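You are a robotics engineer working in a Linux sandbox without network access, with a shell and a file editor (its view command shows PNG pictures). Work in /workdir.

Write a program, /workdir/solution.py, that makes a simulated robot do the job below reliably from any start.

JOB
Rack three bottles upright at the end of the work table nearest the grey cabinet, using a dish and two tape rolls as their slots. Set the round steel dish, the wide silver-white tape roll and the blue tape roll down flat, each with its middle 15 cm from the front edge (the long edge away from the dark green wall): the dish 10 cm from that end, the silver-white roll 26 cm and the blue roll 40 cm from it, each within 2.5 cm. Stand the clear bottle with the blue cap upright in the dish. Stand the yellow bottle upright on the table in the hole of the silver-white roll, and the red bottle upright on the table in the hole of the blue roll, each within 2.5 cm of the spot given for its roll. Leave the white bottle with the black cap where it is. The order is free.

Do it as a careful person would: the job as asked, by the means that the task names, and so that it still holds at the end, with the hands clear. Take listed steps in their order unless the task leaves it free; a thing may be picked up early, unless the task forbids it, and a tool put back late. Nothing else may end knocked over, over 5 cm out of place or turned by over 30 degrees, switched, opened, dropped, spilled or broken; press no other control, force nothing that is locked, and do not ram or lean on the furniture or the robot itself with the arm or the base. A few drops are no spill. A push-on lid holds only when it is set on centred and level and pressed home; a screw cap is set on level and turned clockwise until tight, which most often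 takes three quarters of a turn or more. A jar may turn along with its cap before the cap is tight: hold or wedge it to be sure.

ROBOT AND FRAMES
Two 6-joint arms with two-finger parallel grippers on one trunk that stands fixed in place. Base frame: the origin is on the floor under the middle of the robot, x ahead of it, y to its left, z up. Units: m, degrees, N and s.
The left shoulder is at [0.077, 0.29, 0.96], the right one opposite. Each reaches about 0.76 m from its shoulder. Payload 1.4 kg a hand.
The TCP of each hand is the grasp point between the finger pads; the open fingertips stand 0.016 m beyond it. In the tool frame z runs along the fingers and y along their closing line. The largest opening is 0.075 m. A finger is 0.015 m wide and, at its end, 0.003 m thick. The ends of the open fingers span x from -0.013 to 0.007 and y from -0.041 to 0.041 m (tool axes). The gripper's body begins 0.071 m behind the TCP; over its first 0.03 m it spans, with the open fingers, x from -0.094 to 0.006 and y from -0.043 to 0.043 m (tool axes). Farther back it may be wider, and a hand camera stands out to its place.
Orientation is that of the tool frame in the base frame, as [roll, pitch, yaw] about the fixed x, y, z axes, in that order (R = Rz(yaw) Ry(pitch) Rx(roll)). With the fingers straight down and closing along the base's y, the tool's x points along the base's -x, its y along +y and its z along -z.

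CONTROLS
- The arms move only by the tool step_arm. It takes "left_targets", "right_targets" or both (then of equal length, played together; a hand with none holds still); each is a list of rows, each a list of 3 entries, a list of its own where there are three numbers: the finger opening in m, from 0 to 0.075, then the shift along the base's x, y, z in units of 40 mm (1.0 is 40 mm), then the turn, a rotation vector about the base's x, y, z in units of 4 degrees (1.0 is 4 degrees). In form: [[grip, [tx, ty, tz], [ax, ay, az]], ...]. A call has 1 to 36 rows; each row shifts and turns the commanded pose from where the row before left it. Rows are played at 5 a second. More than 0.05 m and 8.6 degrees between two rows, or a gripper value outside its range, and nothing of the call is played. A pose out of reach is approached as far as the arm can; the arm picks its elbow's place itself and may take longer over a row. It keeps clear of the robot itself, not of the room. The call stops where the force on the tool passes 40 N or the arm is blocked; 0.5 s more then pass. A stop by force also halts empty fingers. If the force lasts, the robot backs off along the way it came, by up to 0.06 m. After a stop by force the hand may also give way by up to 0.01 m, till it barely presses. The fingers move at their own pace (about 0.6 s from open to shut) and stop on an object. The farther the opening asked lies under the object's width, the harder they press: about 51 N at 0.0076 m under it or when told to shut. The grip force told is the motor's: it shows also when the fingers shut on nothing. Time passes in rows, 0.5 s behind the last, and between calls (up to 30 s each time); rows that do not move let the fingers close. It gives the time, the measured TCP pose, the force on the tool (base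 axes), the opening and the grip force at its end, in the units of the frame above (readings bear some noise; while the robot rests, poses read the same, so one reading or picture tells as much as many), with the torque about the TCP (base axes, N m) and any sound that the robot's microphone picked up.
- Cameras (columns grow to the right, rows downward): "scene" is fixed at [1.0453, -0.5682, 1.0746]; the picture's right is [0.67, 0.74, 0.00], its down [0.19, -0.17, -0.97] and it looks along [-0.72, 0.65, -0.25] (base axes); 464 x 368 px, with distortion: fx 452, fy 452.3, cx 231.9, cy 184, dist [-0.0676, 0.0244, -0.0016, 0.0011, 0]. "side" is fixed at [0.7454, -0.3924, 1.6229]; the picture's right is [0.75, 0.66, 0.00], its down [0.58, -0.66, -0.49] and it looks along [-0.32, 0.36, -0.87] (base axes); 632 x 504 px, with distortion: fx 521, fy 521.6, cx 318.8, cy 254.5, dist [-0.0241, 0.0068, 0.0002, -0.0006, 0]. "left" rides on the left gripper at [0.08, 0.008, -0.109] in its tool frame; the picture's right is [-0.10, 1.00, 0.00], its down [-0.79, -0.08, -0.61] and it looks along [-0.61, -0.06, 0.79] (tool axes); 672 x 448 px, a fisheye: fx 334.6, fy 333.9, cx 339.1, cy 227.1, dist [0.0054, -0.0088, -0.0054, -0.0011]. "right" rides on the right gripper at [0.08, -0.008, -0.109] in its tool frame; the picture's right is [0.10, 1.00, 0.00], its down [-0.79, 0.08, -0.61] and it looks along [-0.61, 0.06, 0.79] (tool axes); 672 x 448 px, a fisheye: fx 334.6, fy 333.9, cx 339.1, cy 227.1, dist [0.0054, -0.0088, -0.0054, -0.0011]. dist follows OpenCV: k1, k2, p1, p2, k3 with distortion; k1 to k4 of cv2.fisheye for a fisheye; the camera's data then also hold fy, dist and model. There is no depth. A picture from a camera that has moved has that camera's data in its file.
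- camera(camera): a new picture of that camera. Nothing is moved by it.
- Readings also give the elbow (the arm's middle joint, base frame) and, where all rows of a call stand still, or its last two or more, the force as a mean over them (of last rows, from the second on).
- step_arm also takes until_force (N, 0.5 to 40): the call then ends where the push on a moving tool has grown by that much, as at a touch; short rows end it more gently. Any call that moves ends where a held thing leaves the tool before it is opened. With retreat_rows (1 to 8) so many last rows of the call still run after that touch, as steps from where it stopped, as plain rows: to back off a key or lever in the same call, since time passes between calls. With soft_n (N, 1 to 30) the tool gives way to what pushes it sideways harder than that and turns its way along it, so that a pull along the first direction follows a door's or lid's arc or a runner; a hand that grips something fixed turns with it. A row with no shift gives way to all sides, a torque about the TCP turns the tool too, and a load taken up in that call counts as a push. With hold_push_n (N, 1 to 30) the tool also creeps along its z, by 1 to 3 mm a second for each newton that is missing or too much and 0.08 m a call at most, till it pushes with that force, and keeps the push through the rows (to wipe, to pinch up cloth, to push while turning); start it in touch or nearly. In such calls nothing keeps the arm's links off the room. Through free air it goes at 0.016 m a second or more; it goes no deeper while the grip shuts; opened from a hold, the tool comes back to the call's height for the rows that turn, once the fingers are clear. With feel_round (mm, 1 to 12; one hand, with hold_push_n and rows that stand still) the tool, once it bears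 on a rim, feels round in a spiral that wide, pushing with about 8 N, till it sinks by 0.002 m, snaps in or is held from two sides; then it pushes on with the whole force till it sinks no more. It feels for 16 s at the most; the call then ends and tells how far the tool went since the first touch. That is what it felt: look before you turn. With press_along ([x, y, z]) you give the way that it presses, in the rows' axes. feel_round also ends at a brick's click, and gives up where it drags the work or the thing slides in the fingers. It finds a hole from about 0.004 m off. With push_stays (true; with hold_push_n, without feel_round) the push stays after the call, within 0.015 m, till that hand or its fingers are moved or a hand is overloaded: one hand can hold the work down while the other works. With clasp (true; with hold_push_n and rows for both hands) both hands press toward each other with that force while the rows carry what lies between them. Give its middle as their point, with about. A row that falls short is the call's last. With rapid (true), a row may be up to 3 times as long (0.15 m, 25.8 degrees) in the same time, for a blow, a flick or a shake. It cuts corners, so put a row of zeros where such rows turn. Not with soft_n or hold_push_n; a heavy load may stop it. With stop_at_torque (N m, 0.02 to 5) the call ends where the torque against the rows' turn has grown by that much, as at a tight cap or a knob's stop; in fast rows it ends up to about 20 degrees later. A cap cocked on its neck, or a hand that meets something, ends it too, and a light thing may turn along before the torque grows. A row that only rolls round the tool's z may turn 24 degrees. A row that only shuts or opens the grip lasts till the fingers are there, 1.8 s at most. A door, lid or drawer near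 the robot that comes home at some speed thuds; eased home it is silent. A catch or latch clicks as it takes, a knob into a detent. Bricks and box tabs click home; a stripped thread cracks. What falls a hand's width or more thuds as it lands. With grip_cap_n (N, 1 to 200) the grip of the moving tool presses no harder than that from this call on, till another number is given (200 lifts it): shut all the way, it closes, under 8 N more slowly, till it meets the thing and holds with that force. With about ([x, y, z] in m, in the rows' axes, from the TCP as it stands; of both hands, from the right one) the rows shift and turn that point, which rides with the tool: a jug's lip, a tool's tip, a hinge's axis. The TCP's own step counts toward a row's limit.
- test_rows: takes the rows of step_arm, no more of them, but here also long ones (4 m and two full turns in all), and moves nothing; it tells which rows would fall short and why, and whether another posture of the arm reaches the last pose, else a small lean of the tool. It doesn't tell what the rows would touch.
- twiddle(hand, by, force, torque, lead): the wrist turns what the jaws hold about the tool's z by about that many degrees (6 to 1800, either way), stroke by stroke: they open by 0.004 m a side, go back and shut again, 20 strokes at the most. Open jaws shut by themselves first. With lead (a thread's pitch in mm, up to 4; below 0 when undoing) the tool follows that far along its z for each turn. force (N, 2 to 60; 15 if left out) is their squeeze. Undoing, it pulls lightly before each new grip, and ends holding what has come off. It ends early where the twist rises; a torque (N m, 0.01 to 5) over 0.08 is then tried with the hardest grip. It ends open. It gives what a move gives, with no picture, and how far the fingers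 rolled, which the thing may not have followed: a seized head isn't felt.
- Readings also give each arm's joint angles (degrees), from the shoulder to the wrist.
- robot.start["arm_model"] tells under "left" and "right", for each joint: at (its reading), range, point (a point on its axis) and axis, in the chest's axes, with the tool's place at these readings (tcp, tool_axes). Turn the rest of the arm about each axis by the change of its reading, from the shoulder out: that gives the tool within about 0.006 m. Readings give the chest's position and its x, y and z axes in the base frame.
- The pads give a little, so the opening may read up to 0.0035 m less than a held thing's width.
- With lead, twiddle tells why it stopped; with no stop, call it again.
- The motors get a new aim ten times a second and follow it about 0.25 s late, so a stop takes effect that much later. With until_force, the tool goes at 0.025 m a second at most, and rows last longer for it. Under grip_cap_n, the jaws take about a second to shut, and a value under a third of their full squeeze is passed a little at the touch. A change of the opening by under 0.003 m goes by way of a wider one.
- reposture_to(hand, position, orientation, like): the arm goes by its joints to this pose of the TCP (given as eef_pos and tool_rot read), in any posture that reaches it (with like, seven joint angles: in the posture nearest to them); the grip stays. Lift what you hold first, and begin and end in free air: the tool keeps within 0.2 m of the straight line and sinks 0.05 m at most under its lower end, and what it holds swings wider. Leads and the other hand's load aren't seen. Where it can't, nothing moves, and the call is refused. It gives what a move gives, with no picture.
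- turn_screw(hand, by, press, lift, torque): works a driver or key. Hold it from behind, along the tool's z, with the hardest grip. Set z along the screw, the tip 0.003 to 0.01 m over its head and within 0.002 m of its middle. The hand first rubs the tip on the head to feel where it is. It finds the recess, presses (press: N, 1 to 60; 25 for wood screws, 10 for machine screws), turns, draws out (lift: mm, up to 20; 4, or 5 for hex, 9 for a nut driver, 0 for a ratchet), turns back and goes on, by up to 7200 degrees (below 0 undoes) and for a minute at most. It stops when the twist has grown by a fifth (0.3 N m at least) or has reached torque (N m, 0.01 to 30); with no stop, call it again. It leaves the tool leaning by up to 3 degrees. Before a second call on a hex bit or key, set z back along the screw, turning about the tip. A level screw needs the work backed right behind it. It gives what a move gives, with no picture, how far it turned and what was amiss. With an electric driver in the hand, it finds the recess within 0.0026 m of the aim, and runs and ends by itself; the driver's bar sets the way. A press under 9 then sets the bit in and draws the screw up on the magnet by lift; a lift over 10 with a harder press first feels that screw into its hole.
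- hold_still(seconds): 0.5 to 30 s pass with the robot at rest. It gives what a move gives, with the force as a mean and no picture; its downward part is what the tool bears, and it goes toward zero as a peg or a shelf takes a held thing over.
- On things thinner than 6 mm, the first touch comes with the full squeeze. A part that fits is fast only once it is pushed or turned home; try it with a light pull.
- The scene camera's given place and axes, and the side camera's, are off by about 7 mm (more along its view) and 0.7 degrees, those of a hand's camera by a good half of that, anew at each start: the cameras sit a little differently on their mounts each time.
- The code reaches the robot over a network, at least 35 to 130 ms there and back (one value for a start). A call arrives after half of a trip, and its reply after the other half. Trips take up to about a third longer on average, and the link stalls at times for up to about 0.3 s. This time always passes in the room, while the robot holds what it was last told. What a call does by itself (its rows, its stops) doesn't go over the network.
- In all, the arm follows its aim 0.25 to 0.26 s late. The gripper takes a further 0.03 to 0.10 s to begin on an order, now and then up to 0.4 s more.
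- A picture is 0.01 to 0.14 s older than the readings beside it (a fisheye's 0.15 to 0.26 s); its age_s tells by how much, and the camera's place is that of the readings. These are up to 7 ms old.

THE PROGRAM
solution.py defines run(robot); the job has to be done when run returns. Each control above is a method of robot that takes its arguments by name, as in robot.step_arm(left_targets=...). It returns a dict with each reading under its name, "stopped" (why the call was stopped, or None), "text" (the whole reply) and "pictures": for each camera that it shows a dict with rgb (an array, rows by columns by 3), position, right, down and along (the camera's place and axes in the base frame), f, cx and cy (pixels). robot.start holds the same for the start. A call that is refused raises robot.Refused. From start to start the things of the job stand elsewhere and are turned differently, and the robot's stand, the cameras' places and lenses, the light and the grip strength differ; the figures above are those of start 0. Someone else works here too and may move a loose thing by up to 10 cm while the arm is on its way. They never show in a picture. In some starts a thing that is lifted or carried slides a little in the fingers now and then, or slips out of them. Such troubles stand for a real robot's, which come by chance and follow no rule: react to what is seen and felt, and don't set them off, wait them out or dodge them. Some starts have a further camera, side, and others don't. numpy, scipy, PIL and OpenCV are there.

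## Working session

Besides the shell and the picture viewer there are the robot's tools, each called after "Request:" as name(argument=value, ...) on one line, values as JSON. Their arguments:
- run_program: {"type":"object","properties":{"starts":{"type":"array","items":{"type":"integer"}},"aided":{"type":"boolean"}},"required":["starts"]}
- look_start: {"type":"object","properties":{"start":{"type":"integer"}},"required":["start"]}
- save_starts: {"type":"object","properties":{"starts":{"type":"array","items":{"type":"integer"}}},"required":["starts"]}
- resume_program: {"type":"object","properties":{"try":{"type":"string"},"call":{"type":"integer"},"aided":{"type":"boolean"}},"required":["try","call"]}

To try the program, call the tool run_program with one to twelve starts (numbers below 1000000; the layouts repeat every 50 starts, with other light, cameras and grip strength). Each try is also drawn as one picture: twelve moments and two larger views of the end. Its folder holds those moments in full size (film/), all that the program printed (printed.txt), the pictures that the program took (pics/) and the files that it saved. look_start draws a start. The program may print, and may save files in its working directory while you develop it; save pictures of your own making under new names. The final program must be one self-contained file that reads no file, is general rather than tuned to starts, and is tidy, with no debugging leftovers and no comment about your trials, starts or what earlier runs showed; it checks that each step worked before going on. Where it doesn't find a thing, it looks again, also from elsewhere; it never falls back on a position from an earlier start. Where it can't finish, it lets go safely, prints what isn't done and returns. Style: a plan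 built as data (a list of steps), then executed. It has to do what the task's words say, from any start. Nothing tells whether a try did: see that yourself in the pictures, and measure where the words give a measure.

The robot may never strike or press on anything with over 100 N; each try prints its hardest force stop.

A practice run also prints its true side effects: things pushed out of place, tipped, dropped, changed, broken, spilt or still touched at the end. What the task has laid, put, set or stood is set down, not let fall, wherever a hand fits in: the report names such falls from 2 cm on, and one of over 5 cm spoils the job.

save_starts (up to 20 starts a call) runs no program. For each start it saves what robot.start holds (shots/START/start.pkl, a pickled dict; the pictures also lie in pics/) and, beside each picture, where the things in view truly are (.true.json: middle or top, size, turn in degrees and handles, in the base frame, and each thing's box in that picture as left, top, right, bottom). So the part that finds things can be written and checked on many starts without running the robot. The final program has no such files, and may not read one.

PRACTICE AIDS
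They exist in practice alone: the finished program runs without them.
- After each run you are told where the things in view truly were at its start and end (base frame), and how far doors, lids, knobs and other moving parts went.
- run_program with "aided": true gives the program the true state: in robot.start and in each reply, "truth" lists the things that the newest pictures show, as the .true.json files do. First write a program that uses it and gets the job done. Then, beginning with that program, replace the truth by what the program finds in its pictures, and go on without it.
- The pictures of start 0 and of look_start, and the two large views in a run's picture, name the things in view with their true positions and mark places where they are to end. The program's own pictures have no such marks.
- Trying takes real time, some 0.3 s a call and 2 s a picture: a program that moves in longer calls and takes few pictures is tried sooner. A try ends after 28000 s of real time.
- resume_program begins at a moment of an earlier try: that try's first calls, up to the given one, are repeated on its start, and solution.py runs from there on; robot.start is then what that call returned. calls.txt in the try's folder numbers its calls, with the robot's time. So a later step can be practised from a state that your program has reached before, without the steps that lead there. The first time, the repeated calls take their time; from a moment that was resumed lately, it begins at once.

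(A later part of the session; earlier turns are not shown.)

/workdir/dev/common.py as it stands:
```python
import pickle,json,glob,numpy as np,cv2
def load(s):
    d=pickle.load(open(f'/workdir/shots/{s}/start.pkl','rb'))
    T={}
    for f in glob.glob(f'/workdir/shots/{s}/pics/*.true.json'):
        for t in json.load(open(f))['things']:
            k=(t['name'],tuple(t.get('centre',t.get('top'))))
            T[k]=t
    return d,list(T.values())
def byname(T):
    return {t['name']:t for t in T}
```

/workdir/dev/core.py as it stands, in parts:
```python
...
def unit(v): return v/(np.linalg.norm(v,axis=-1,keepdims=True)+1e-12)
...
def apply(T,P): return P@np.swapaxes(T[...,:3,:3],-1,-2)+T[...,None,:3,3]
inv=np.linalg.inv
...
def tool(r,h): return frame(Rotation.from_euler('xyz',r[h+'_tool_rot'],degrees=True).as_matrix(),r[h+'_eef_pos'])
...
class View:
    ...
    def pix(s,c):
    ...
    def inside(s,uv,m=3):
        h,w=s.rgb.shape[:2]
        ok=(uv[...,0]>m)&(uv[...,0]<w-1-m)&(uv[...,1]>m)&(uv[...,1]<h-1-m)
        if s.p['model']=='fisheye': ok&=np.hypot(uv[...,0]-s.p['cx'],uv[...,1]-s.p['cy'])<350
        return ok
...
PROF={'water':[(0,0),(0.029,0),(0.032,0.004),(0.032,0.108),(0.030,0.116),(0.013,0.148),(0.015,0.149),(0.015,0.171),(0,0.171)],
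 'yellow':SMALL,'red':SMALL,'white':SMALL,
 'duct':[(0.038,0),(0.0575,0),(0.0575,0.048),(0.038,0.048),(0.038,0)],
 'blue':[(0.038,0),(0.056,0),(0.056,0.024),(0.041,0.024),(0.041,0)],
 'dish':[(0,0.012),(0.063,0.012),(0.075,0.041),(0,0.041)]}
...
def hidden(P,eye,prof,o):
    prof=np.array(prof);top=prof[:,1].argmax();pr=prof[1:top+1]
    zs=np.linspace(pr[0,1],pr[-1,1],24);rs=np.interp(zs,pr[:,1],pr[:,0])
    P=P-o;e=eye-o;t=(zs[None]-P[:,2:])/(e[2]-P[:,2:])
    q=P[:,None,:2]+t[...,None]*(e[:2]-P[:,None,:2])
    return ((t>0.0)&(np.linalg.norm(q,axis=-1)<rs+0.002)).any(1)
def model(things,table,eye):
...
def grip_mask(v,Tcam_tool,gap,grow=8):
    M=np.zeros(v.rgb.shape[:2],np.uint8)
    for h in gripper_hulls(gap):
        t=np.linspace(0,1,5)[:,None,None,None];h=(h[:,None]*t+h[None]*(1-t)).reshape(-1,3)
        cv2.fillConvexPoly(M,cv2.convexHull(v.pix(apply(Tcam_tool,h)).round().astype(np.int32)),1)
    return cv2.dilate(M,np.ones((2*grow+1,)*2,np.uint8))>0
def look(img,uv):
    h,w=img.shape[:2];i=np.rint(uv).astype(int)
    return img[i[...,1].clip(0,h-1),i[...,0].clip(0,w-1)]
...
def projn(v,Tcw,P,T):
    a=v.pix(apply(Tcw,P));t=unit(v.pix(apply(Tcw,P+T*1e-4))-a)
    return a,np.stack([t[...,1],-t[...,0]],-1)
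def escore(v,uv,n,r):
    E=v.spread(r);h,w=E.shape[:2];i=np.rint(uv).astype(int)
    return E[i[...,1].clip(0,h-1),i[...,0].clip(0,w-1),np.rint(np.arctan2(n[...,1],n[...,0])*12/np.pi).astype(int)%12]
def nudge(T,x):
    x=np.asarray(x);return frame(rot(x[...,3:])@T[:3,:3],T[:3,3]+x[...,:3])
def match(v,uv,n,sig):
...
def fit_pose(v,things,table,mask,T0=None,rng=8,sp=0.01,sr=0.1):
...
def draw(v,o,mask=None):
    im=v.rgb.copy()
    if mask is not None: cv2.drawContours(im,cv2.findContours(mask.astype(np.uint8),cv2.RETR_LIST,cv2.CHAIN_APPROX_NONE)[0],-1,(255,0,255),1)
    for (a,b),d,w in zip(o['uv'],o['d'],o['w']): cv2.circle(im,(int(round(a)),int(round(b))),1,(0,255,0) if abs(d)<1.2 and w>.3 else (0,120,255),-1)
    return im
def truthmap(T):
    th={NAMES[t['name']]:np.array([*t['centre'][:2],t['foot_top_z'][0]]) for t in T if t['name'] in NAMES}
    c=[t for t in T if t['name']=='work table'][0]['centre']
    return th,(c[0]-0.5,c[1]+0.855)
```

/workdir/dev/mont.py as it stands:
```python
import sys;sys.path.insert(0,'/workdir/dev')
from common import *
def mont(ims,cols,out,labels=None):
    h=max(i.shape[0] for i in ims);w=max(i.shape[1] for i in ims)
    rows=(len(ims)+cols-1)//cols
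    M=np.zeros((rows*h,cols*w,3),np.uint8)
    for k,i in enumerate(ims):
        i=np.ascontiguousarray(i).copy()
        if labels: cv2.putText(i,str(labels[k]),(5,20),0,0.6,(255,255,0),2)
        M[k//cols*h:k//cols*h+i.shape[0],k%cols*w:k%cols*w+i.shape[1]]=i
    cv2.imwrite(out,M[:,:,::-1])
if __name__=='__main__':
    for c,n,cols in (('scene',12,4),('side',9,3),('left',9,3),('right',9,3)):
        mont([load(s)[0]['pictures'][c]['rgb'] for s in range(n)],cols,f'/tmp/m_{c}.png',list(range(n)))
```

View /tmp/m.png

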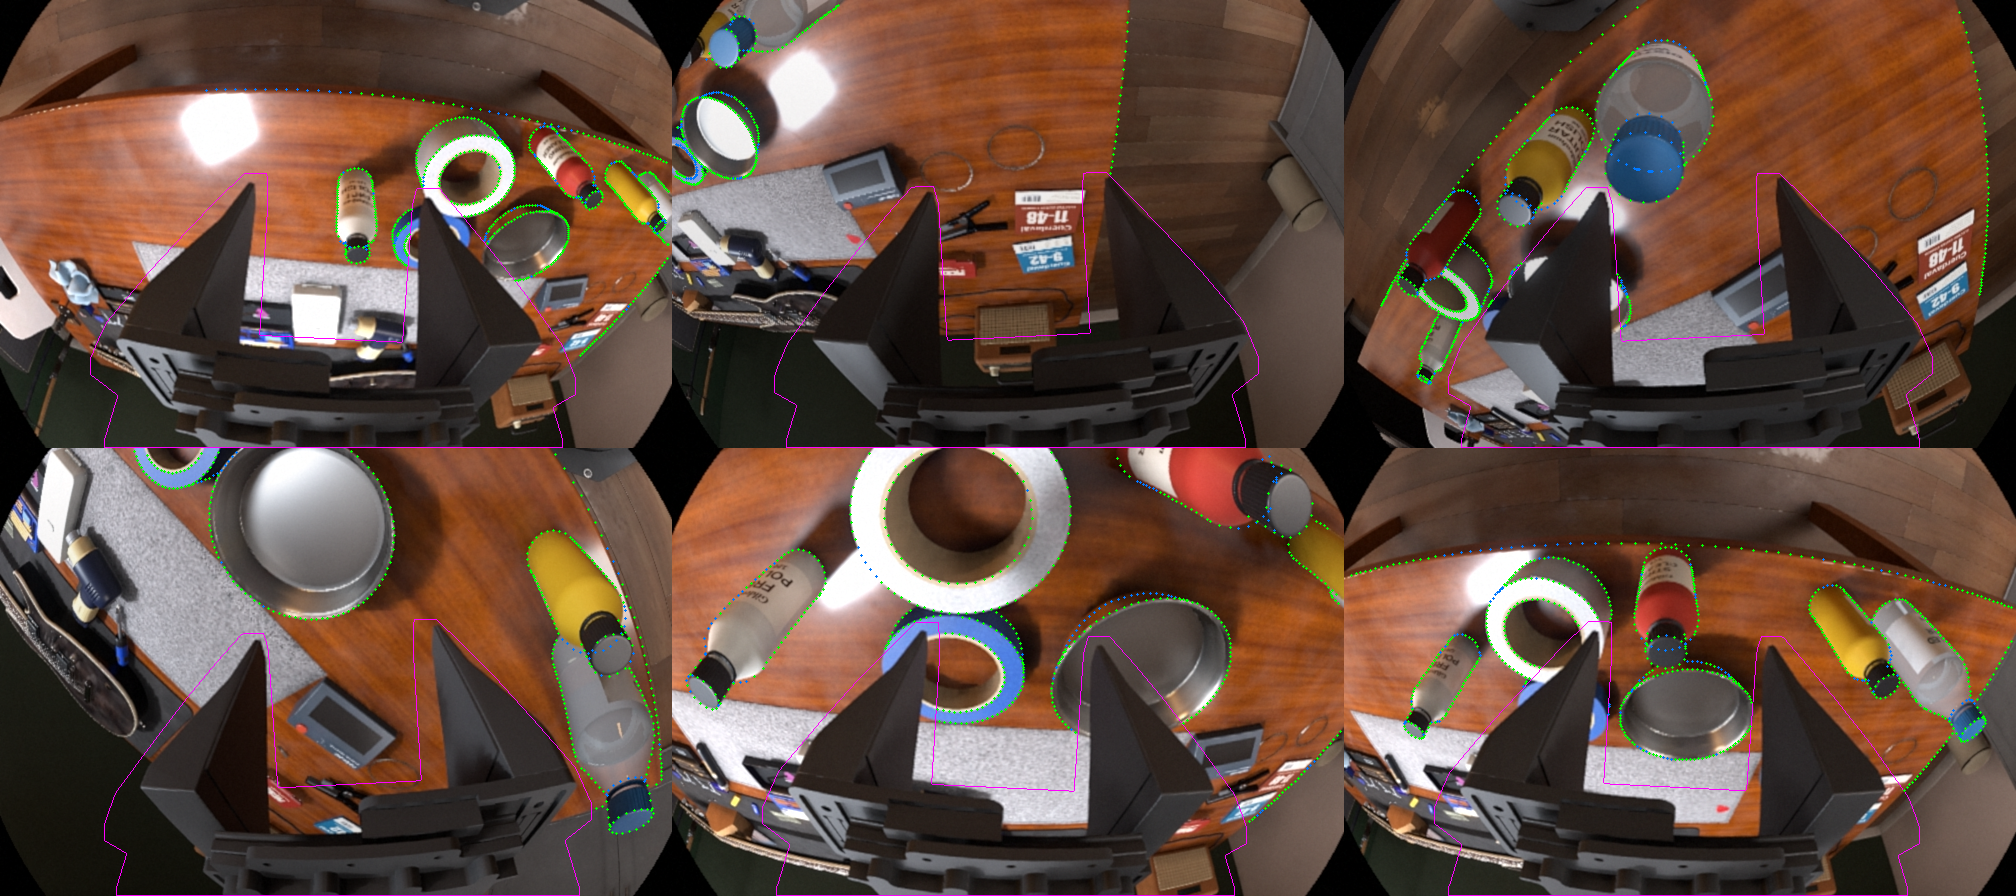

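```bash
cd /workdir; cat > dev/t2.py <<'E'
import sys;sys.path.insert(0,'/workdir/dev')
from mont import *
from core import *
np.set_printoptions(suppress=True,linewidth=250,precision=1,formatter={'float':lambda x:'%5.1f'%x})
out={}
for s in range(36):
    S,T=load(s);th,tb=truthmap(T);line='%2d'%s
    for k in('left','right','scene','side'):
        v=View(S['pictures'][k])
        if k in('left','right'):
            Tt=tool(S,k);mask=grip_mask(v,inv(v.pose)@Tt,0.075)
            Tc,x,o=fit_pose(v,th,tb,mask,rng=10)
        else:
            Tc,x,o=fit_pose(v,th,tb,np.zeros(v.rgb.shape[:2],bool),rng=3,sr=0.02)
        out[s,k]=(Tc,x,o['q'])
        if k in('left','right'): line+=f' |{x[:3]*1e3}{np.degrees(x[3:])} {o["q"]:.2f}'
    print(line)
for k in('left','right','scene','side'):
    X=np.array([out[s,k][1] for s in range(36)])*np.r_[[1e3]*3,[57.3]*3];print(k,X.mean(0),X.std(0),abs(X).max(0),min(out[s,k][2] for s in range(36)))
pickle.dump(out,open('dev/poses.pkl','wb'))
E
time python3 dev/t2.py
```

```text
 0 |[ -1.6  -1.4   6.4][  1.4  -1.5  -0.8] 0.78 |[  6.8 -10.4   7.8][ -2.5   2.1   2.1] 0.80
 1 |[  0.7  -4.9  -3.3][  1.4  -0.9   0.0] 0.78 |[ -6.1  -0.8  -6.4][ -1.0  -3.6  -1.8] 0.83
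 2 |[  0.7  -7.0  -9.8][  0.9  -2.5  -0.2] 0.77 |[  0.6  -2.6   7.7][ -1.7   1.1  -0.5] 0.83
 3 |[  6.0   3.8  -1.0][  2.5   0.7  -0.4] 0.80 |[ -6.6  -2.1  -0.1][  4.2  -2.5   1.1] 0.86
 4 |[ 13.1   0.2   1.2][  1.4   1.9   1.8] 0.82 |[-14.6   7.2   5.3][  2.9  -2.6  -1.5] 0.85
 5 |[ -4.1   3.4   5.6][  0.4   2.3   2.2] 0.79 |[ -3.6  -5.9  -2.5][  0.3  -2.2  -0.4] 0.85
 6 |[  1.2  -2.0  -5.2][  2.4  -2.5  -2.5] 0.77 |[  7.6  -6.5  -0.6][ -1.1   1.8   2.2] 0.87
 7 |[ -0.1   1.5   0.9][  0.4   3.3   1.7] 0.77 |[ -0.0  -6.5  -1.7][ -1.6  -0.7   1.4] 0.82
 8 |[ -8.6   1.7  -8.3][ -2.0  -3.9  -1.4] 0.77 |[  1.1   1.5   3.1][ -1.7  -0.7   0.5] 0.87
 9 |[ 12.9   5.5 -12.1][  0.0   0.8  -2.9] 0.81 |[ -1.6  -9.0  -5.0][ -1.4  -2.8   1.8] 0.80
10 |[  6.8  -0.4   4.2][  0.9   1.8   1.0] 0.80 |[  5.5   8.6   8.9][  1.0   3.9  -0.1] 0.85
11 |[ -7.3  -6.4  -2.0][ -1.1  -2.1   1.4] 0.80 |[  2.7   5.1   0.4][  1.4   1.4  -1.0] 0.83
12 |[  4.8   1.6   5.0][  0.7   2.3  -0.2] 0.78 |[  3.4  -0.0  -6.2][ -0.3   0.0  -1.3] 0.86
13 |[  0.7  -1.0   0.3][ -2.0  -0.9   0.0] 0.83 |[  2.0  -4.8  -1.0][ -1.6   1.0   2.6] 0.86
14 |[ -6.0  -0.8  -7.9][ -3.4  -3.0  -2.0] 0.83 |[-10.8  -7.2  -4.6][ -0.1  -2.3  -0.7] 0.84
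15 |[  1.8  -2.5  -0.8][ -1.5  -0.6  -1.0] 0.79 |[  0.5   3.6  -1.0][ -1.4  -0.8   1.2] 0.86
16 |[  3.6   0.8  -2.7][  0.3   1.8  -0.9] 0.81 |[ 16.3   4.4   0.4][ -2.4   3.5  -1.8] 0.78
17 |[-16.4 -12.4  -5.0][ -3.0  -4.2   0.1] 0.87 |[ -2.2   6.9   4.0][ -2.1  -0.6  -3.6] 0.89
18 |[  1.2  -3.4   1.2][ -1.1   0.6   2.3] 0.86 |[  3.6   4.4  -0.5][ -0.2   1.2  -4.9] 0.87
19 |[ -6.9  -9.3   9.1][ -1.9  -1.1   4.6] 0.80 |[  3.4  -1.6  -0.0][  0.9   0.2   1.6] 0.88
20 |[ -1.9   0.8  10.6][ -1.9   1.8   2.9] 0.80 |[  0.1   6.6   4.9][  1.8   0.8  -0.1] 0.91
21 |[ -4.7   1.7  -5.1][  0.8  -2.6  -4.0] 0.80 |[ -1.1   6.0   3.1][ -1.2   0.5  -2.4] 0.88
22 |[ 11.7   6.2  -4.1][  2.2   2.7  -0.5] 0.80 |[  1.7  -0.6   2.1][ -1.3   0.8  -2.7] 0.87
23 |[  0.2   1.4  -3.2][  2.7   0.1  -0.7] 0.81 |[  2.2  -0.9  -9.9][  0.9  -2.3  -1.3] 0.85
24 |[ -0.9   2.6   0.5][  1.2   2.5   1.4] 0.73 |[ -3.1   5.7   5.4][ -2.1  -0.4  -1.1] 0.86
25 |[  1.4 -11.0   2.2][  0.8   0.5   6.7] 0.79 |[  6.3  -0.9 -11.7][ -1.1  -1.4  -2.5] 0.82
26 |[  4.8   4.4   4.4][  1.0   2.1   1.2] 0.81 |[ -6.1  -8.6   2.3][  1.0  -1.3   1.8] 0.87
27 |[  0.6  -2.4  -2.7][ -1.0  -1.4   1.7] 0.81 |[ -3.3  -1.7   4.0][  0.3   1.8   1.4] 0.91
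28 |[  4.4  11.1  -4.1][  1.5   0.2  -2.2] 0.75 |[ 21.2 -13.9  11.5][ -1.9   9.5   1.2] 0.76
29 |[  6.4   1.2   6.7][  1.4   1.9   0.7] 0.79 |[ -1.0  -3.3  -2.2][  0.7   0.2   1.2] 0.88
30 |[ -8.3  -7.2   1.3][  0.5  -2.0   0.3] 0.79 |[  0.7  -4.0   1.0][  1.0   1.2   1.4] 0.84
31 |[  2.4   3.0  -3.9][  0.9   1.0   0.8] 0.64 |[  3.6  -4.8  -0.5][  0.3  -2.4   1.8] 0.85
32 |[  1.8   2.9   2.8][  2.6   0.2  -3.5] 0.71 |[  2.1   4.2  -5.2][  0.6  -1.5  -0.1] 0.85
33 |[ -7.5  -3.2  -3.1][ -2.7  -3.0   2.2] 0.80 |[ -2.8  -9.7   1.7][ -0.4  -1.7   4.4] 0.88
34 |[ -1.0   5.9   5.9][  4.1   1.5  -2.9] 0.71 |[  2.7   9.6 -12.5][ -0.3  -2.3   0.7] 0.84
35 |[  4.6   4.2   1.7][  0.4   2.1  -2.0] 0.85 |[ -1.3  -8.7  -7.2][ -0.1  -2.8   3.6] 0.87
left [  0.5  -0.3  -0.4   0.3  -0.0   0.1] [  6.1   5.0   5.2   1.7   2.1   2.2] [ 16.4  12.4  12.1   4.1   4.2   6.7] 0.6412903225806451
right [  0.8  -1.1  -0.1  -0.3  -0.1   0.1] [  6.3   6.1   5.5   1.5   2.4   2.0] [ 21.2  13.9  12.5   4.2   9.5   4.9] 0.7646048109965635
scene [  0.2   1.9   1.8   0.0  -0.0  -0.1] [  5.6   5.4   4.3   0.3   0.5   0.4] [ 11.6  18.6   9.4   1.0   1.1   0.9] 0.8272946859903382
side [  0.7  -1.0   0.7   0.1   0.0   0.1] [  2.3   3.7   3.3   0.2   0.3   0.2] [  6.6  10.6   8.3   0.5   0.5   0.5] 0.8168103448275862
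real	0m47.961s
user	0m45.019s
sys	0m3.224s
```

```bash
cd /workdir; cat > dev/t3.py <<'E'
import sys;sys.path.insert(0,'/workdir/dev')
from mont import *
from core import *
L=pickle.load(open('runs/003_start1/log.pkl','rb'))
ims=[r['pictures'][k]['rgb'] for k,r in L if k in('left','right')]
def crop(im,x0,y0,w,h,z,g=0.5):
    c=cv2.resize((255*(im[y0:y0+h,x0:x0+w]/255.)**g).astype(np.uint8),None,fx=z,fy=z,interpolation=cv2.INTER_CUBIC)
    for x in range((x0+19)//20*20,x0+w,20): c[::4,int((x-x0+.5)*z)]=(0,255,0);cv2.putText(c,str(x),(int((x-x0)*z),12),0,0.4,(255,255,0))
    for y in range((y0+19)//20*20,y0+h,20): c[int((y-y0+.5)*z),::4]=(0,255,0);cv2.putText(c,str(y),(0,int((y-y0)*z)),0,0.4,(255,255,0))
    return c
a=crop(ims[3],130,165,460,240,2.6);b=crop(ims[5],240,165,220,240,2.6)
c=crop(load(2)[0]['pictures']['scene']['rgb'],50,0,200,165,3,0.6);d=crop(load(3)[0]['pictures']['side']['rgb'],170,60,330,165,3,0.6)
top=np.hstack([a,b]);bot=np.hstack([c,d])
mont([top,bot],1,'/tmp/m.png')
E
python3 dev/t3.py
```

```text
(no output)
```

View /tmp/m.png

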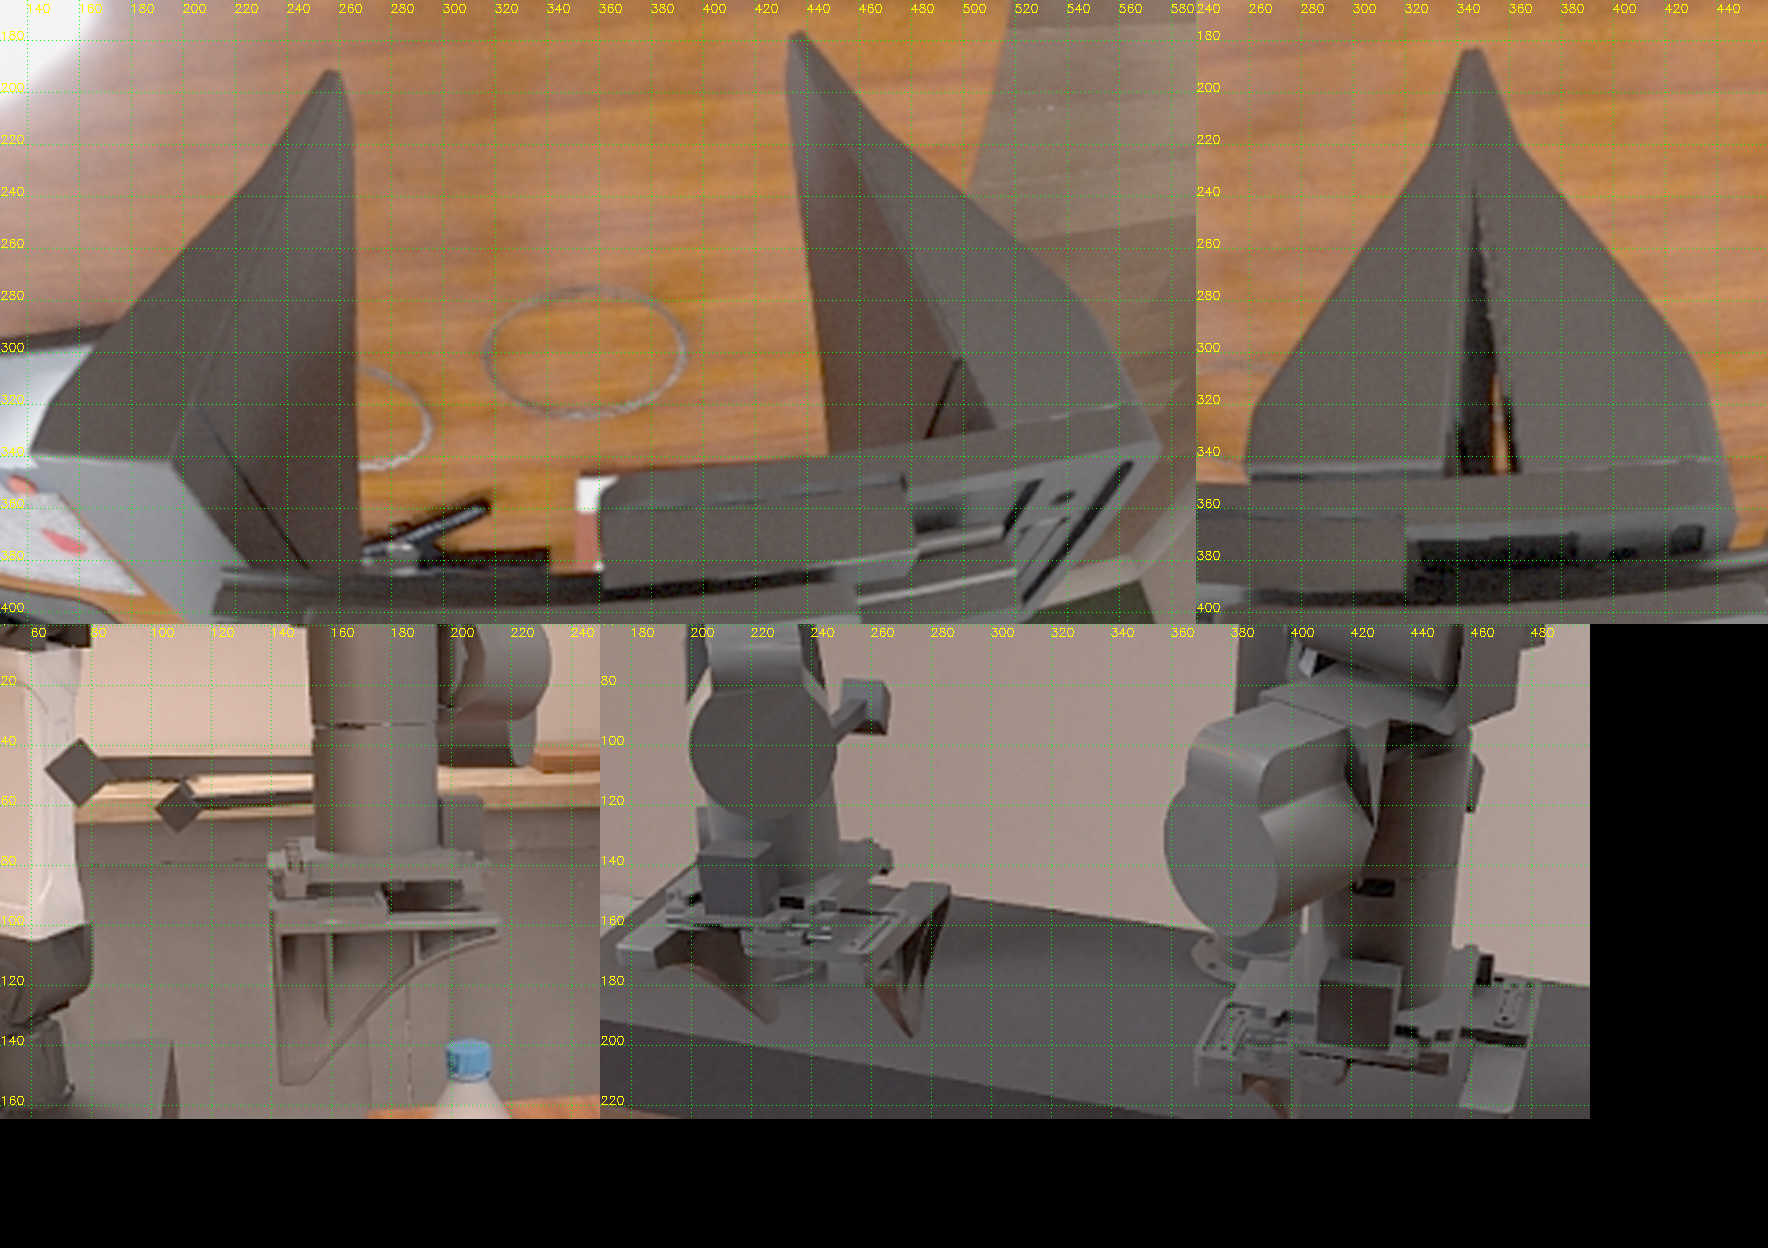

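```bash
cd /workdir; cat > dev/t4.py <<'E'
import sys;sys.path.insert(0,'/workdir/dev')
from mont import *
from core import *
np.set_printoptions(suppress=True,linewidth=250,precision=1,formatter={'float':lambda x:'%5.1f'%x})
ZO=np.array([0.014,-0.005,-0.02,-0.035,-0.045]);ZI=np.array([0.012,0.0,-0.015,-0.03])
par=np.r_[[0.002,0.006,0.013,0.020,0.023],[-0.008,-0.02,-0.033,-0.048],0.016]
def fm(par,gap):
    P=[];T=[]
    for s in(-1,1):
        for pl in(np.c_[0.006+0*ZO,gap/2+par[:5],ZO],np.c_[par[5:9],gap/2+0*ZI,ZI],np.array([[0.003,gap/2+0.0003,par[9]],[0.003,gap/2+0.0012,par[9]]])):
            pl=pl*[1,s,1]
            for a,b in zip(pl,pl[1:]):
                t=((np.arange(6)+.5)/6)[:,None];P.append(a+t*(b-a));T.append(np.tile(unit(b-a),(6,1)))
    return np.vstack(P),np.vstack(T)
data=[]
for s in range(36):
    S,_=load(s)
    for k in('left','right'): data.append([S['pictures'][k],tool(S,k),None])
def fit(v,T0,par,gap,x=None):
    P,T=fm(par,gap)
    if x is None:
        g=np.arange(-7,8)*0.002;W=np.stack(np.meshgrid(g,g,g),-1).reshape(-1,3)
        uv,n=projn(v,inv(nudge(T0,np.c_[W,0*W])),P,T);x=np.r_[W[escore(v,uv,n,2).sum(1).argmax()],0,0,0]
    for sig in(3,3,2,2,1.5,1,1):
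        uv,n=projn(v,inv(nudge(T0,x)),P,T);d,w=match(v,uv,n,sig)
        J=(((v.pix(apply(inv(nudge(T0,x+1e-5*np.eye(6))),P))-uv)*n).sum(-1)/1e-5).T
        Pi=np.diag(1/np.r_[[0.004]*3,[0.005]*3]**2);dx=np.zeros(6)
        for _ in range(3):
            r=d-J@dx;ww=w/(1+(r/(sig))**2)**2/sig**2
            Hh=J.T@(J*ww[:,None])+Pi;dx=np.linalg.solve(Hh,J.T@(ww*d)-Pi@x)
        x0=x;x=x+dx
    K=np.array([((v.pix(apply(inv(nudge(T0,x0)),fm(par+1e-5*e,gap)[0]))-uv)*n).sum(-1)/1e-5 for e in np.eye(len(par))]).T
    ww=w/(1+(r/2)**2);Hh=J.T@(J*ww[:,None])+Pi
    B=K.T@(J*ww[:,None])
    return x,K.T@(K*ww[:,None])-B@inv(Hh)@B.T,K.T@(ww*d)-B@inv(Hh)@(J.T@(ww*d)-Pi@x0),dict(uv=uv,d=d,w=w)
for it in range(5):
    H=np.eye(10)/0.003**2;b=0;Q=[];ims=[]
    for e in data:
        v=View(e[0]);x,h,g,o=fit(v,inv(e[1])@v.pose,par,0.075);e[2]=x;H=H+h;b=b+g;Q.append(((abs(o['d'])<1)&(o['w']>.3)).mean());ims.append(draw(v,o)[130:400,100:600])
    par=par+np.linalg.solve(H,b);X=np.array([e[2] for e in data])*np.r_[[1e3]*3,[57.3]*3]
    print(par*1e3,np.mean(Q).round(2),np.min(Q).round(2),X.mean(0),X.std(0),abs(X).max(0))
print(X[2],X[3])
mont([ims[i] for i in np.argsort(Q)[:6]],3,'/tmp/m.png')
pickle.dump([e[2] for e in data],open('dev/mounts.pkl','wb'))
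E
time python3 dev/t4.py
cat > dev/t5.py <<'E'
import sys;sys.path.insert(0,'/workdir/dev')
from mont import *
from core import *
po=pickle.load(open('dev/poses.pkl','rb'));R={}
for s in range(36):
    S,T=load(s);th,tb=truthmap(T)
    for k in('left','right','side','scene'):
        v=View(S['pictures'][k]);Tc=po[s,k][0]
        mask=grip_mask(v,inv(v.pose)@tool(S,k),0.075,14) if k in('left','right') else np.zeros(v.rgb.shape[:2],bool)
        P,Tn,L,G=model(th,tb,Tc[:3,3]);uv,n=projn(v,inv(Tc),P,Tn);ok=v.inside(uv)&~look(mask,uv)
        d,w=match(v,uv,n,2);mm=d*np.linalg.norm(P-Tc[:3,3],axis=1)/v.p['f']*1e3
        for l,g,a,b,c in zip(L[ok],G[ok],mm[ok],w[ok],d[ok]): R.setdefault((l,g),{}).setdefault(k in('left','right'),[]).append((a,b,c))
for k in sorted(R):
    o='%-7s %.1f'%k
    for h in(True,False):
        if h in R[k]:
            a=np.array(R[k][h]);g=a[a[:,1]>.3]
            if len(g): o+=' | n%5d good %.2f mm %5.1f %5.1f %5.1f px %5.2f'%(len(a),len(g)/len(a),*np.percentile(g[:,0],[20,50,80]),np.median(g[:,2]))
    print(o)
E
python3 dev/t5.py
```

```text
[  3.5   6.8  12.6  19.1  23.0 -11.9 -21.1 -29.7 -43.6  15.3] 0.43 0.38 [ -0.2  -0.3   4.2  -0.0  -0.1   0.0] [  4.0   2.6   3.5   0.1   0.0   0.1] [ 10.5   6.7  15.1   0.3   0.2   0.2]
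[  3.3   6.3  12.0  18.4  22.4 -13.4 -22.2 -31.4 -41.6  14.3] 0.78 0.69 [ -0.7  -0.3   4.8  -0.1  -0.0   0.0] [  4.1   2.6   4.3   0.2   0.1   0.1] [ 11.4   6.8  17.0   0.6   0.3   0.3]
[  3.1   6.1  11.8  18.2  22.2 -14.2 -22.9 -32.0 -42.1  13.8] 0.82 0.71 [ -1.5  -0.3   5.2  -0.1   0.0   0.0] [  4.1   2.6   4.3   0.2   0.1   0.1] [ 12.3   6.7  17.5   0.5   0.3   0.2]
[  3.0   6.1  11.8  18.2  22.2 -14.4 -23.0 -32.1 -42.2  13.7] 0.82 0.71 [ -1.9  -0.3   5.7  -0.1   0.0   0.0] [  4.1   2.6   4.3   0.2   0.1   0.1] [ 12.6   6.7  17.9   0.5   0.3   0.2]
[  3.0   6.1  11.8  18.2  22.2 -14.4 -23.0 -32.2 -42.2  13.7] 0.82 0.72 [ -1.9  -0.3   5.8  -0.1   0.0   0.0] [  4.1   2.6   4.3   0.2   0.1   0.1] [ 12.6   6.7  18.0   0.5   0.3   0.2]
[ -3.3  -4.1   8.0   0.2  -0.1   0.0] [ -1.2   0.9   6.6   0.0  -0.0  -0.1]
blue    1.0 | n  525 good 0.93 mm  -0.2   0.3   0.7 px  0.16 | n 2150 good 0.99 mm  -0.1   0.4   0.7 px  0.20
blue    1.5 | n  170 good 0.93 mm  -0.4   0.2   1.1 px  0.16 | n  568 good 0.96 mm  -0.6  -0.1   0.4 px -0.08
blue    2.0 | n 2121 good 0.99 mm   0.0   0.6   1.4 px  0.35 | n 4993 good 0.99 mm  -0.1   0.7   1.3 px  0.36
blue    3.0 | n 1675 good 1.00 mm   1.5   2.7   3.8 px  1.58 | n 3661 good 1.00 mm  -0.8  -0.2   2.5 px -0.12
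dish    1.0 | n  826 good 0.90 mm   0.0   1.2   1.7 px  0.80 | n 1886 good 0.96 mm  -1.7   0.8   1.3 px  0.42
dish    1.5 | n  411 good 0.91 mm  -0.6   0.7   2.9 px  0.50 | n  840 good 0.90 mm  -0.3   0.9   2.8 px  0.49
dish    2.0 | n 3167 good 0.97 mm  -0.4   0.3   1.1 px  0.20 | n 6768 good 0.98 mm  -0.4   0.4   1.0 px  0.20
duct    1.0 | n 1684 good 0.96 mm   0.0   0.3   0.6 px  0.21 | n 1700 good 0.94 mm  -0.2   0.1   0.4 px  0.06
duct    1.5 | n  961 good 0.89 mm  -0.5   0.1   1.0 px  0.05 | n 1177 good 0.96 mm  -0.4  -0.1   0.5 px -0.05
duct    2.0 | n 3897 good 0.98 mm   0.1   0.3   0.6 px  0.23 | n 4958 good 0.99 mm   0.1   0.3   0.6 px  0.17
duct    3.0 | n 2589 good 1.00 mm   0.1   0.4   0.7 px  0.29 | n 3293 good 1.00 mm  -0.4   0.1   0.4 px  0.04
end     0.0 | n 1907 good 0.97 mm  -0.6  -0.2   0.1 px -0.10 | n 2001 good 1.00 mm  -0.6  -0.2   0.1 px -0.08
front   0.0 | n 5027 good 0.98 mm  -1.4  -0.4   0.2 px -0.29 | n 3543 good 0.95 mm  -1.3  -0.6  -0.0 px -0.27
red     1.0 | n  238 good 0.81 mm  -1.6  -1.1  -0.7 px -0.77 | n  272 good 0.88 mm  -2.9  -1.4   1.6 px -0.73
red     2.0 | n  613 good 0.89 mm  -1.2  -0.7  -0.2 px -0.56 | n  391 good 0.83 mm  -1.6  -1.0  -0.4 px -0.53
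red     2.5 | n 2479 good 0.95 mm  -0.6   0.0   0.6 px  0.01 | n 2493 good 0.91 mm  -0.7   0.2   1.0 px  0.08
red     3.0 | n  155 good 0.95 mm  -1.1  -0.5  -0.1 px -0.49 | n  122 good 0.98 mm  -1.2  -1.0  -0.4 px -0.52
red     3.5 | n  136 good 0.94 mm   0.4   0.8   1.6 px  0.73 | n  144 good 0.98 mm   0.5   1.2   1.6 px  0.60
red     4.0 | n  330 good 0.68 mm  -2.8  -2.0  -1.3 px -1.65 | n  313 good 0.66 mm  -2.6  -1.9  -1.0 px -0.96
red     4.5 | n  230 good 0.45 mm  -1.6   1.5   2.3 px  1.17 | n  244 good 0.59 mm   0.8   1.5   2.3 px  0.72
red     5.5 | n  551 good 0.82 mm   0.1   0.4   0.8 px  0.40 | n  576 good 0.67 mm  -0.1   0.3   0.6 px  0.16
red     6.0 | n 1100 good 0.87 mm  -1.0  -0.4  -0.0 px -0.43 | n 1152 good 0.79 mm  -1.0  -0.3   0.7 px -0.14
water   1.0 | n  196 good 0.99 mm  -0.6  -0.2   0.1 px -0.12 | n  578 good 1.00 mm  -1.2  -0.8  -0.4 px -0.34
water   2.0 | n  851 good 1.00 mm  -0.1   0.3   0.6 px  0.23 | n  634 good 0.99 mm  -0.9  -0.4   0.0 px -0.23
water   2.5 | n 2118 good 1.00 mm  -0.9  -0.4  -0.0 px -0.35 | n 2786 good 0.98 mm  -0.6   0.1   1.1 px  0.04
water   3.0 | n  162 good 1.00 mm  -0.1   0.0   0.3 px  0.05 | n  159 good 0.99 mm  -1.1  -0.3   0.1 px -0.16
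water   3.5 | n   96 good 0.99 mm  -0.4  -0.3  -0.1 px -0.29 | n  144 good 0.96 mm  -0.3   0.2   1.1 px  0.10
water   4.0 | n  177 good 0.93 mm  -0.0   0.1   0.3 px  0.14 | n  187 good 0.99 mm  -1.2  -0.3   0.1 px -0.18
water   4.5 | n  637 good 0.67 mm  -0.3  -0.1   0.2 px -0.05 | n 1008 good 0.73 mm  -0.1   0.4   1.2 px  0.21
water   6.0 | n  384 good 0.98 mm  -1.6  -1.2  -0.8 px -1.41 | n  471 good 0.78 mm  -1.7  -1.3  -0.8 px -0.73
water   6.5 | n  337 good 0.95 mm  -0.3  -0.1   0.1 px -0.10 | n  576 good 0.95 mm  -0.5  -0.1   0.5 px -0.05
water   7.0 | n  736 good 0.95 mm  -0.2   0.0   0.4 px  0.02 | n 1296 good 0.87 mm  -0.4   0.1   0.6 px  0.03
white   1.0 | n   92 good 0.85 mm  -0.7  -0.5  -0.3 px -0.36 | n  404 good 0.96 mm  -1.8  -1.1  -0.5 px -0.51
white   2.0 | n  301 good 0.71 mm  -0.5  -0.2   0.1 px -0.12 | n  469 good 0.97 mm  -0.8  -0.4  -0.1 px -0.25
white   2.5 | n 2003 good 0.91 mm  -0.4   0.1   0.9 px  0.06 | n 2588 good 0.99 mm  -0.7  -0.3   0.2 px -0.16
white   3.0 | n   59 good 0.98 mm  -0.6  -0.3  -0.1 px -0.25 | n  182 good 0.99 mm  -0.9  -0.6  -0.3 px -0.35
white   3.5 | n   99 good 0.95 mm   0.3   0.6   0.9 px  0.38 | n  142 good 0.98 mm   0.7   1.0   1.3 px  0.55
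white   4.0 | n  139 good 0.91 mm  -1.9  -1.6  -1.3 px -1.09 | n  294 good 0.77 mm  -2.4  -1.9   0.1 px -0.98
white   4.5 | n  190 good 0.46 mm   0.5   1.1   1.4 px  0.61 | n  232 good 0.53 mm   1.0   1.7   3.1 px  0.88
white   5.5 | n  354 good 0.83 mm   0.2   0.6   1.1 px  0.42 | n  576 good 0.79 mm   0.1   0.4   0.7 px  0.24
white   6.0 | n  661 good 0.75 mm  -1.0  -0.3   0.3 px -0.24 | n 1152 good 0.81 mm  -1.3  -0.6   0.7 px -0.36
yellow  1.0 | n  122 good 0.89 mm  -2.1  -1.4  -0.8 px -0.85 | n  264 good 0.89 mm  -2.3  -1.4   0.3 px -0.66
yellow  2.0 | n  579 good 0.97 mm  -0.8  -0.5  -0.2 px -0.44 | n  410 good 0.88 mm  -1.4  -0.9  -0.3 px -0.45
yellow  2.5 | n 1808 good 0.97 mm  -0.6  -0.1   0.4 px -0.05 | n 2491 good 0.95 mm  -0.7   0.0   0.9 px  0.02
yellow  3.0 | n  106 good 0.99 mm  -1.0  -0.5  -0.2 px -0.48 | n  135 good 0.99 mm  -1.2  -0.7  -0.3 px -0.37
yellow  3.5 | n   92 good 0.98 mm   0.4   0.8   1.3 px  0.68 | n  143 good 0.97 mm   0.5   1.0   1.4 px  0.48
yellow  4.0 | n  263 good 0.63 mm  -2.9  -1.7  -1.3 px -1.50 | n  315 good 0.66 mm  -2.4  -1.7  -1.0 px -0.87
yellow  4.5 | n  131 good 0.41 mm   1.5   1.8   2.8 px  1.07 | n  244 good 0.59 mm   0.8   1.3   2.0 px  0.60
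yellow  5.5 | n  329 good 0.86 mm   0.1   0.4   0.8 px  0.39 | n  576 good 0.69 mm  -0.1   0.3   0.7 px  0.16
yellow  6.0 | n  602 good 0.84 mm  -1.1  -0.4  -0.0 px -0.44 | n 1152 good 0.80 mm  -0.9  -0.2   0.7 px -0.13
real	0m36.230s
user	0m35.676s
sys	0m0.872s
```

View /tmp/m.png

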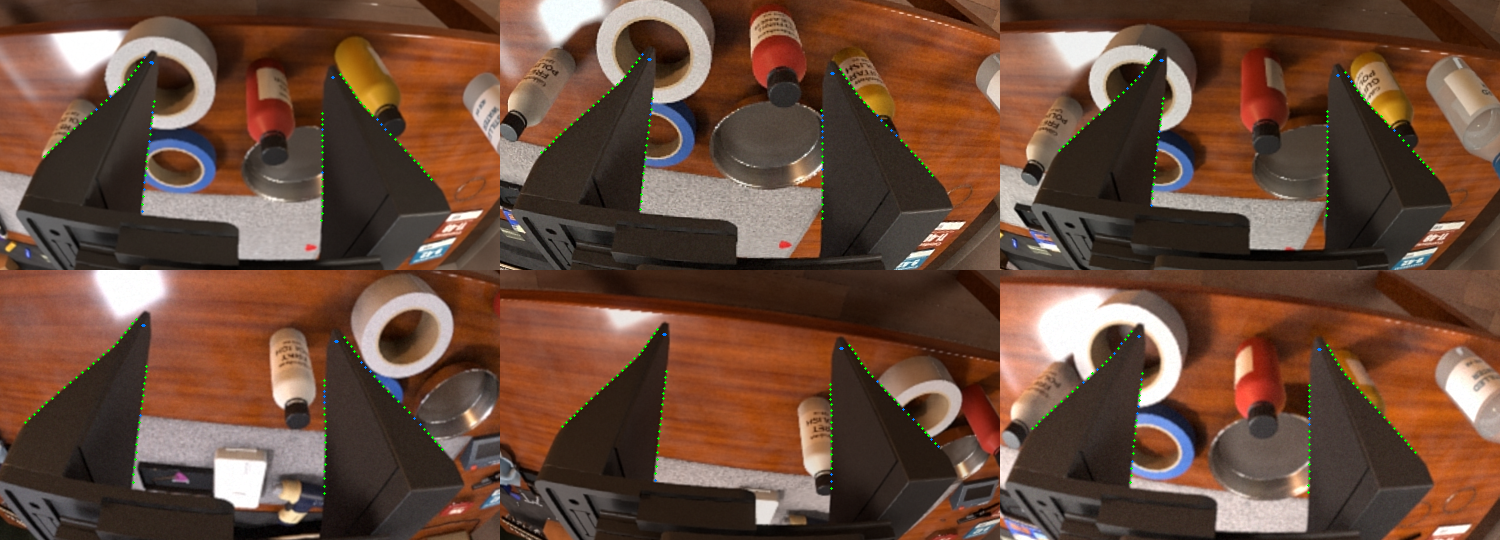

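```bash
cd /workdir; python3 - <<'E'
import re
s=open('dev/t4.py').read()
s=s.replace("ZO=np.array([0.014,-0.005,-0.02,-0.035,-0.045]);ZI=np.array([0.012,0.0,-0.015,-0.03])","ZO=np.array([0.008,-0.012,-0.028,-0.045,-0.053]);ZI=np.array([0.007,0.0,-0.015,-0.03])")
s=s.replace("par=np.r_[[0.002,0.006,0.013,0.020,0.023],[-0.008,-0.02,-0.033,-0.048],0.016]","par=np.r_[[0.0025,0.0063,0.0127,0.020,0.023],[-0.011,-0.017,-0.027,-0.036],0.011]")
s=s.replace("np.array([[0.003,gap/2+0.0003,par[9]],[0.003,gap/2+0.0012,par[9]]])","np.array([[0.0062,gap/2+0.0001,par[9]],[0.0062,gap/2+0.0012,par[9]]])").replace("0.006+0*ZO","0.0065+0*ZO")
s=s.replace("good=","good=").replace("range(5):","range(8):")
open('dev/t4.py','w').write(s)
E
time python3 dev/t4.py
```

```text
[  2.9   6.4  12.8  20.0  22.9 -13.7 -19.6 -28.8 -38.2  13.8] 0.85 0.7 [ -0.5  -0.3  -1.1  -0.1  -0.3   0.0] [  4.1   2.6   4.3   0.2   0.1   0.1] [ 11.2   6.6  11.3   0.4   0.5   0.2]
[  2.9   6.4  12.9  20.1  22.9 -14.5 -20.1 -29.3 -38.9  14.2] 0.94 0.81 [ -1.6  -0.4   0.8  -0.1   0.0   0.0] [  4.1   2.6   4.3   0.2   0.2   0.1] [ 12.4   7.0  13.1   0.5   0.3   0.2]
[  2.9   6.4  12.9  20.1  22.8 -14.7 -20.2 -29.5 -39.1  14.3] 0.93 0.83 [ -1.8  -0.4   1.5  -0.1   0.0  -0.0] [  4.1   2.6   4.3   0.2   0.2   0.1] [ 12.6   7.0  13.7   0.5   0.3   0.2]
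[  2.9   6.4  12.9  20.1  22.8 -14.8 -20.3 -29.6 -39.2  14.3] 0.93 0.83 [ -1.8  -0.4   1.6  -0.1   0.0  -0.0] [  4.1   2.6   4.3   0.2   0.2   0.1] [ 12.6   7.0  13.9   0.5   0.3   0.2]
[  2.9   6.4  12.9  20.1  22.8 -14.9 -20.3 -29.6 -39.2  14.4] 0.93 0.83 [ -1.9  -0.4   1.7  -0.1   0.0  -0.0] [  4.1   2.6   4.3   0.2   0.2   0.1] [ 12.6   7.0  14.0   0.5   0.3   0.2]
[  2.9   6.4  12.9  20.1  22.8 -14.9 -20.3 -29.6 -39.2  14.4] 0.93 0.84 [ -1.9  -0.4   1.8  -0.1   0.0  -0.0] [  4.1   2.6   4.3   0.2   0.2   0.1] [ 12.6   7.0  14.0   0.5   0.3   0.2]
[  2.9   6.4  12.9  20.1  22.8 -14.9 -20.3 -29.6 -39.3  14.4] 0.93 0.84 [ -1.9  -0.4   1.8  -0.1   0.0  -0.0] [  4.1   2.6   4.3   0.2   0.2   0.1] [ 12.7   7.0  14.0   0.5   0.3   0.2]
[  2.9   6.4  12.9  20.1  22.8 -14.9 -20.3 -29.6 -39.3  14.4] 0.93 0.84 [ -1.9  -0.4   1.8  -0.1   0.0  -0.0] [  4.1   2.6   4.3   0.2   0.2   0.1] [ 12.7   7.0  14.0   0.5   0.3   0.2]
[ -3.2  -4.0   4.0   0.2  -0.1   0.1] [ -1.1   1.1   2.5   0.0  -0.1  -0.0]
real	0m54.492s
user	0m53.856s
sys	0m1.297s
```

View /tmp/m.png

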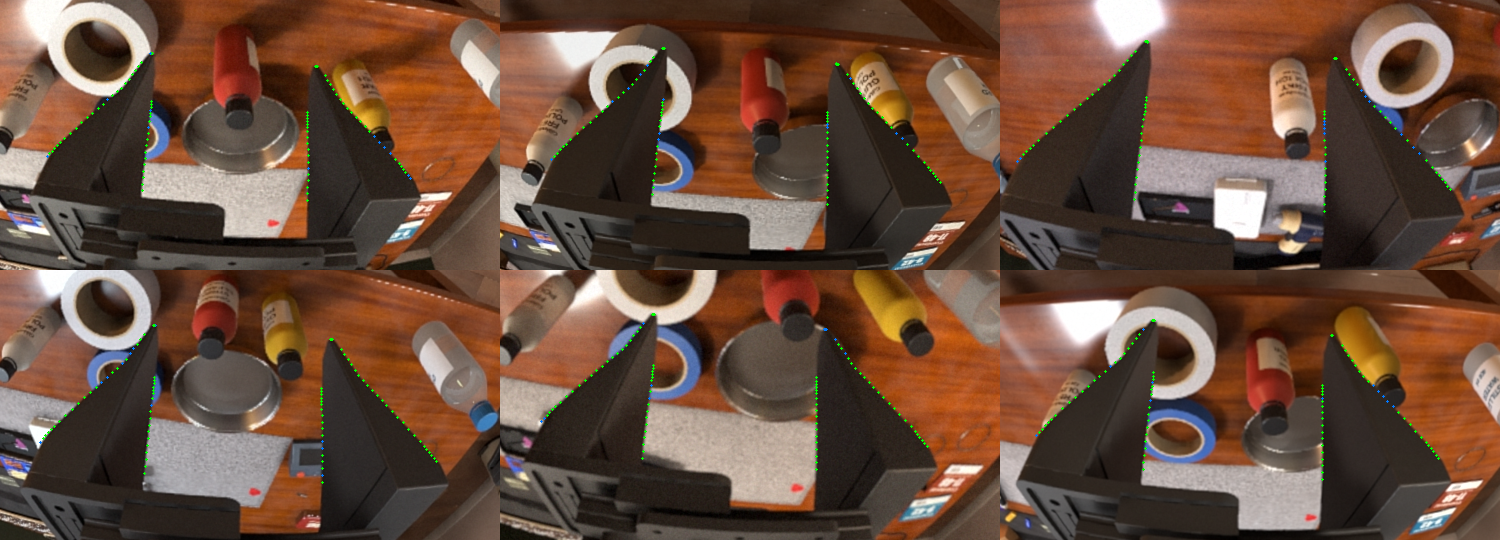

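```bash
cd /workdir; cat > dev/t6.py <<'E'
import sys;sys.path.insert(0,'/workdir/dev')
from mont import *
from core import *
po=pickle.load(open('dev/poses.pkl','rb'));R={}
rg=np.random.default_rng(0)
for s in range(36):
    S,T=load(s);th,tb=truthmap(T)
    for k in('left','right','side','scene'):
        v=View(S['pictures'][k]);Tc=po[s,k][0];eye=Tc[:3,3]
        mask=grip_mask(v,inv(v.pose)@tool(S,k),0.075,14) if k in('left','right') else np.zeros(v.rgb.shape[:2],bool)
        img=cv2.GaussianBlur(v.rgb.astype(np.float32),(0,0),1)
        def add(name,P,own):
            uv=v.pix(apply(inv(Tc),P));ok=v.inside(uv)&~look(mask,uv)
            for n,o in th.items():
                if n!=own: ok&=~hidden(P,eye,PROF[n],o)
            R.setdefault(name,[]).append(look(img,uv)[ok])
        def ring(n,r,z,half=np.pi):
            e=eye-th[n];a=np.arctan2(e[1],e[0])+rg.uniform(-half,half,12);return th[n]+np.c_[r*np.cos(a),r*np.sin(a),z+0*a]
        add('blue',ring('blue',0.049,0.025),'blue');add('duct',ring('duct',0.049,0.048),'duct');add('dish',ring('dish',0.045,0.04),'dish')
        for n in('red','yellow','white'): add(n,ring(n,0.022,0.088,0.8),n);add(n,ring(n,0.022,0.01,0.8),n)
        add('water',ring('water',0.032,0.105,0.8),'water');add('cap',ring('water',0.008,0.168),'water')
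        add('wood',np.c_[tb[0]+rg.uniform(0.01,0.27,30),tb[1]-rg.uniform(0.01,0.9,30),[0.76]*30],None)
col=dict(wood=(200,110,0),white=(255,255,255),duct=(180,180,255),dish=(120,120,120),water=(0,255,150),red=(255,0,0),yellow=(255,255,0),blue=(0,60,255),cap=(0,200,255))
M=np.zeros((800,1100,3),np.uint8)
for x in np.arange(-1.5,2,0.5): M[:,int(500+x*300)]=50;cv2.putText(M,str(x),(int(500+x*300),795),0,0.4,(255,255,255))
for y in np.arange(-1,2.4,0.5): M[int(570-y*220)]=50;cv2.putText(M,str(y),(0,int(570-y*220)),0,0.4,(255,255,255))
for n,c in col.items():
    a=np.log(np.vstack(R[n])+8)
    for x,y in zip(a[:,0]-a[:,1],a[:,1]-a[:,2]): cv2.circle(M,(int(500+x*300),int(570-y*220)),1,c,-1)
cv2.imwrite('/tmp/m.png',M[:,:,::-1])
E
python3 dev/t6.py
```

```text
(no output)
```

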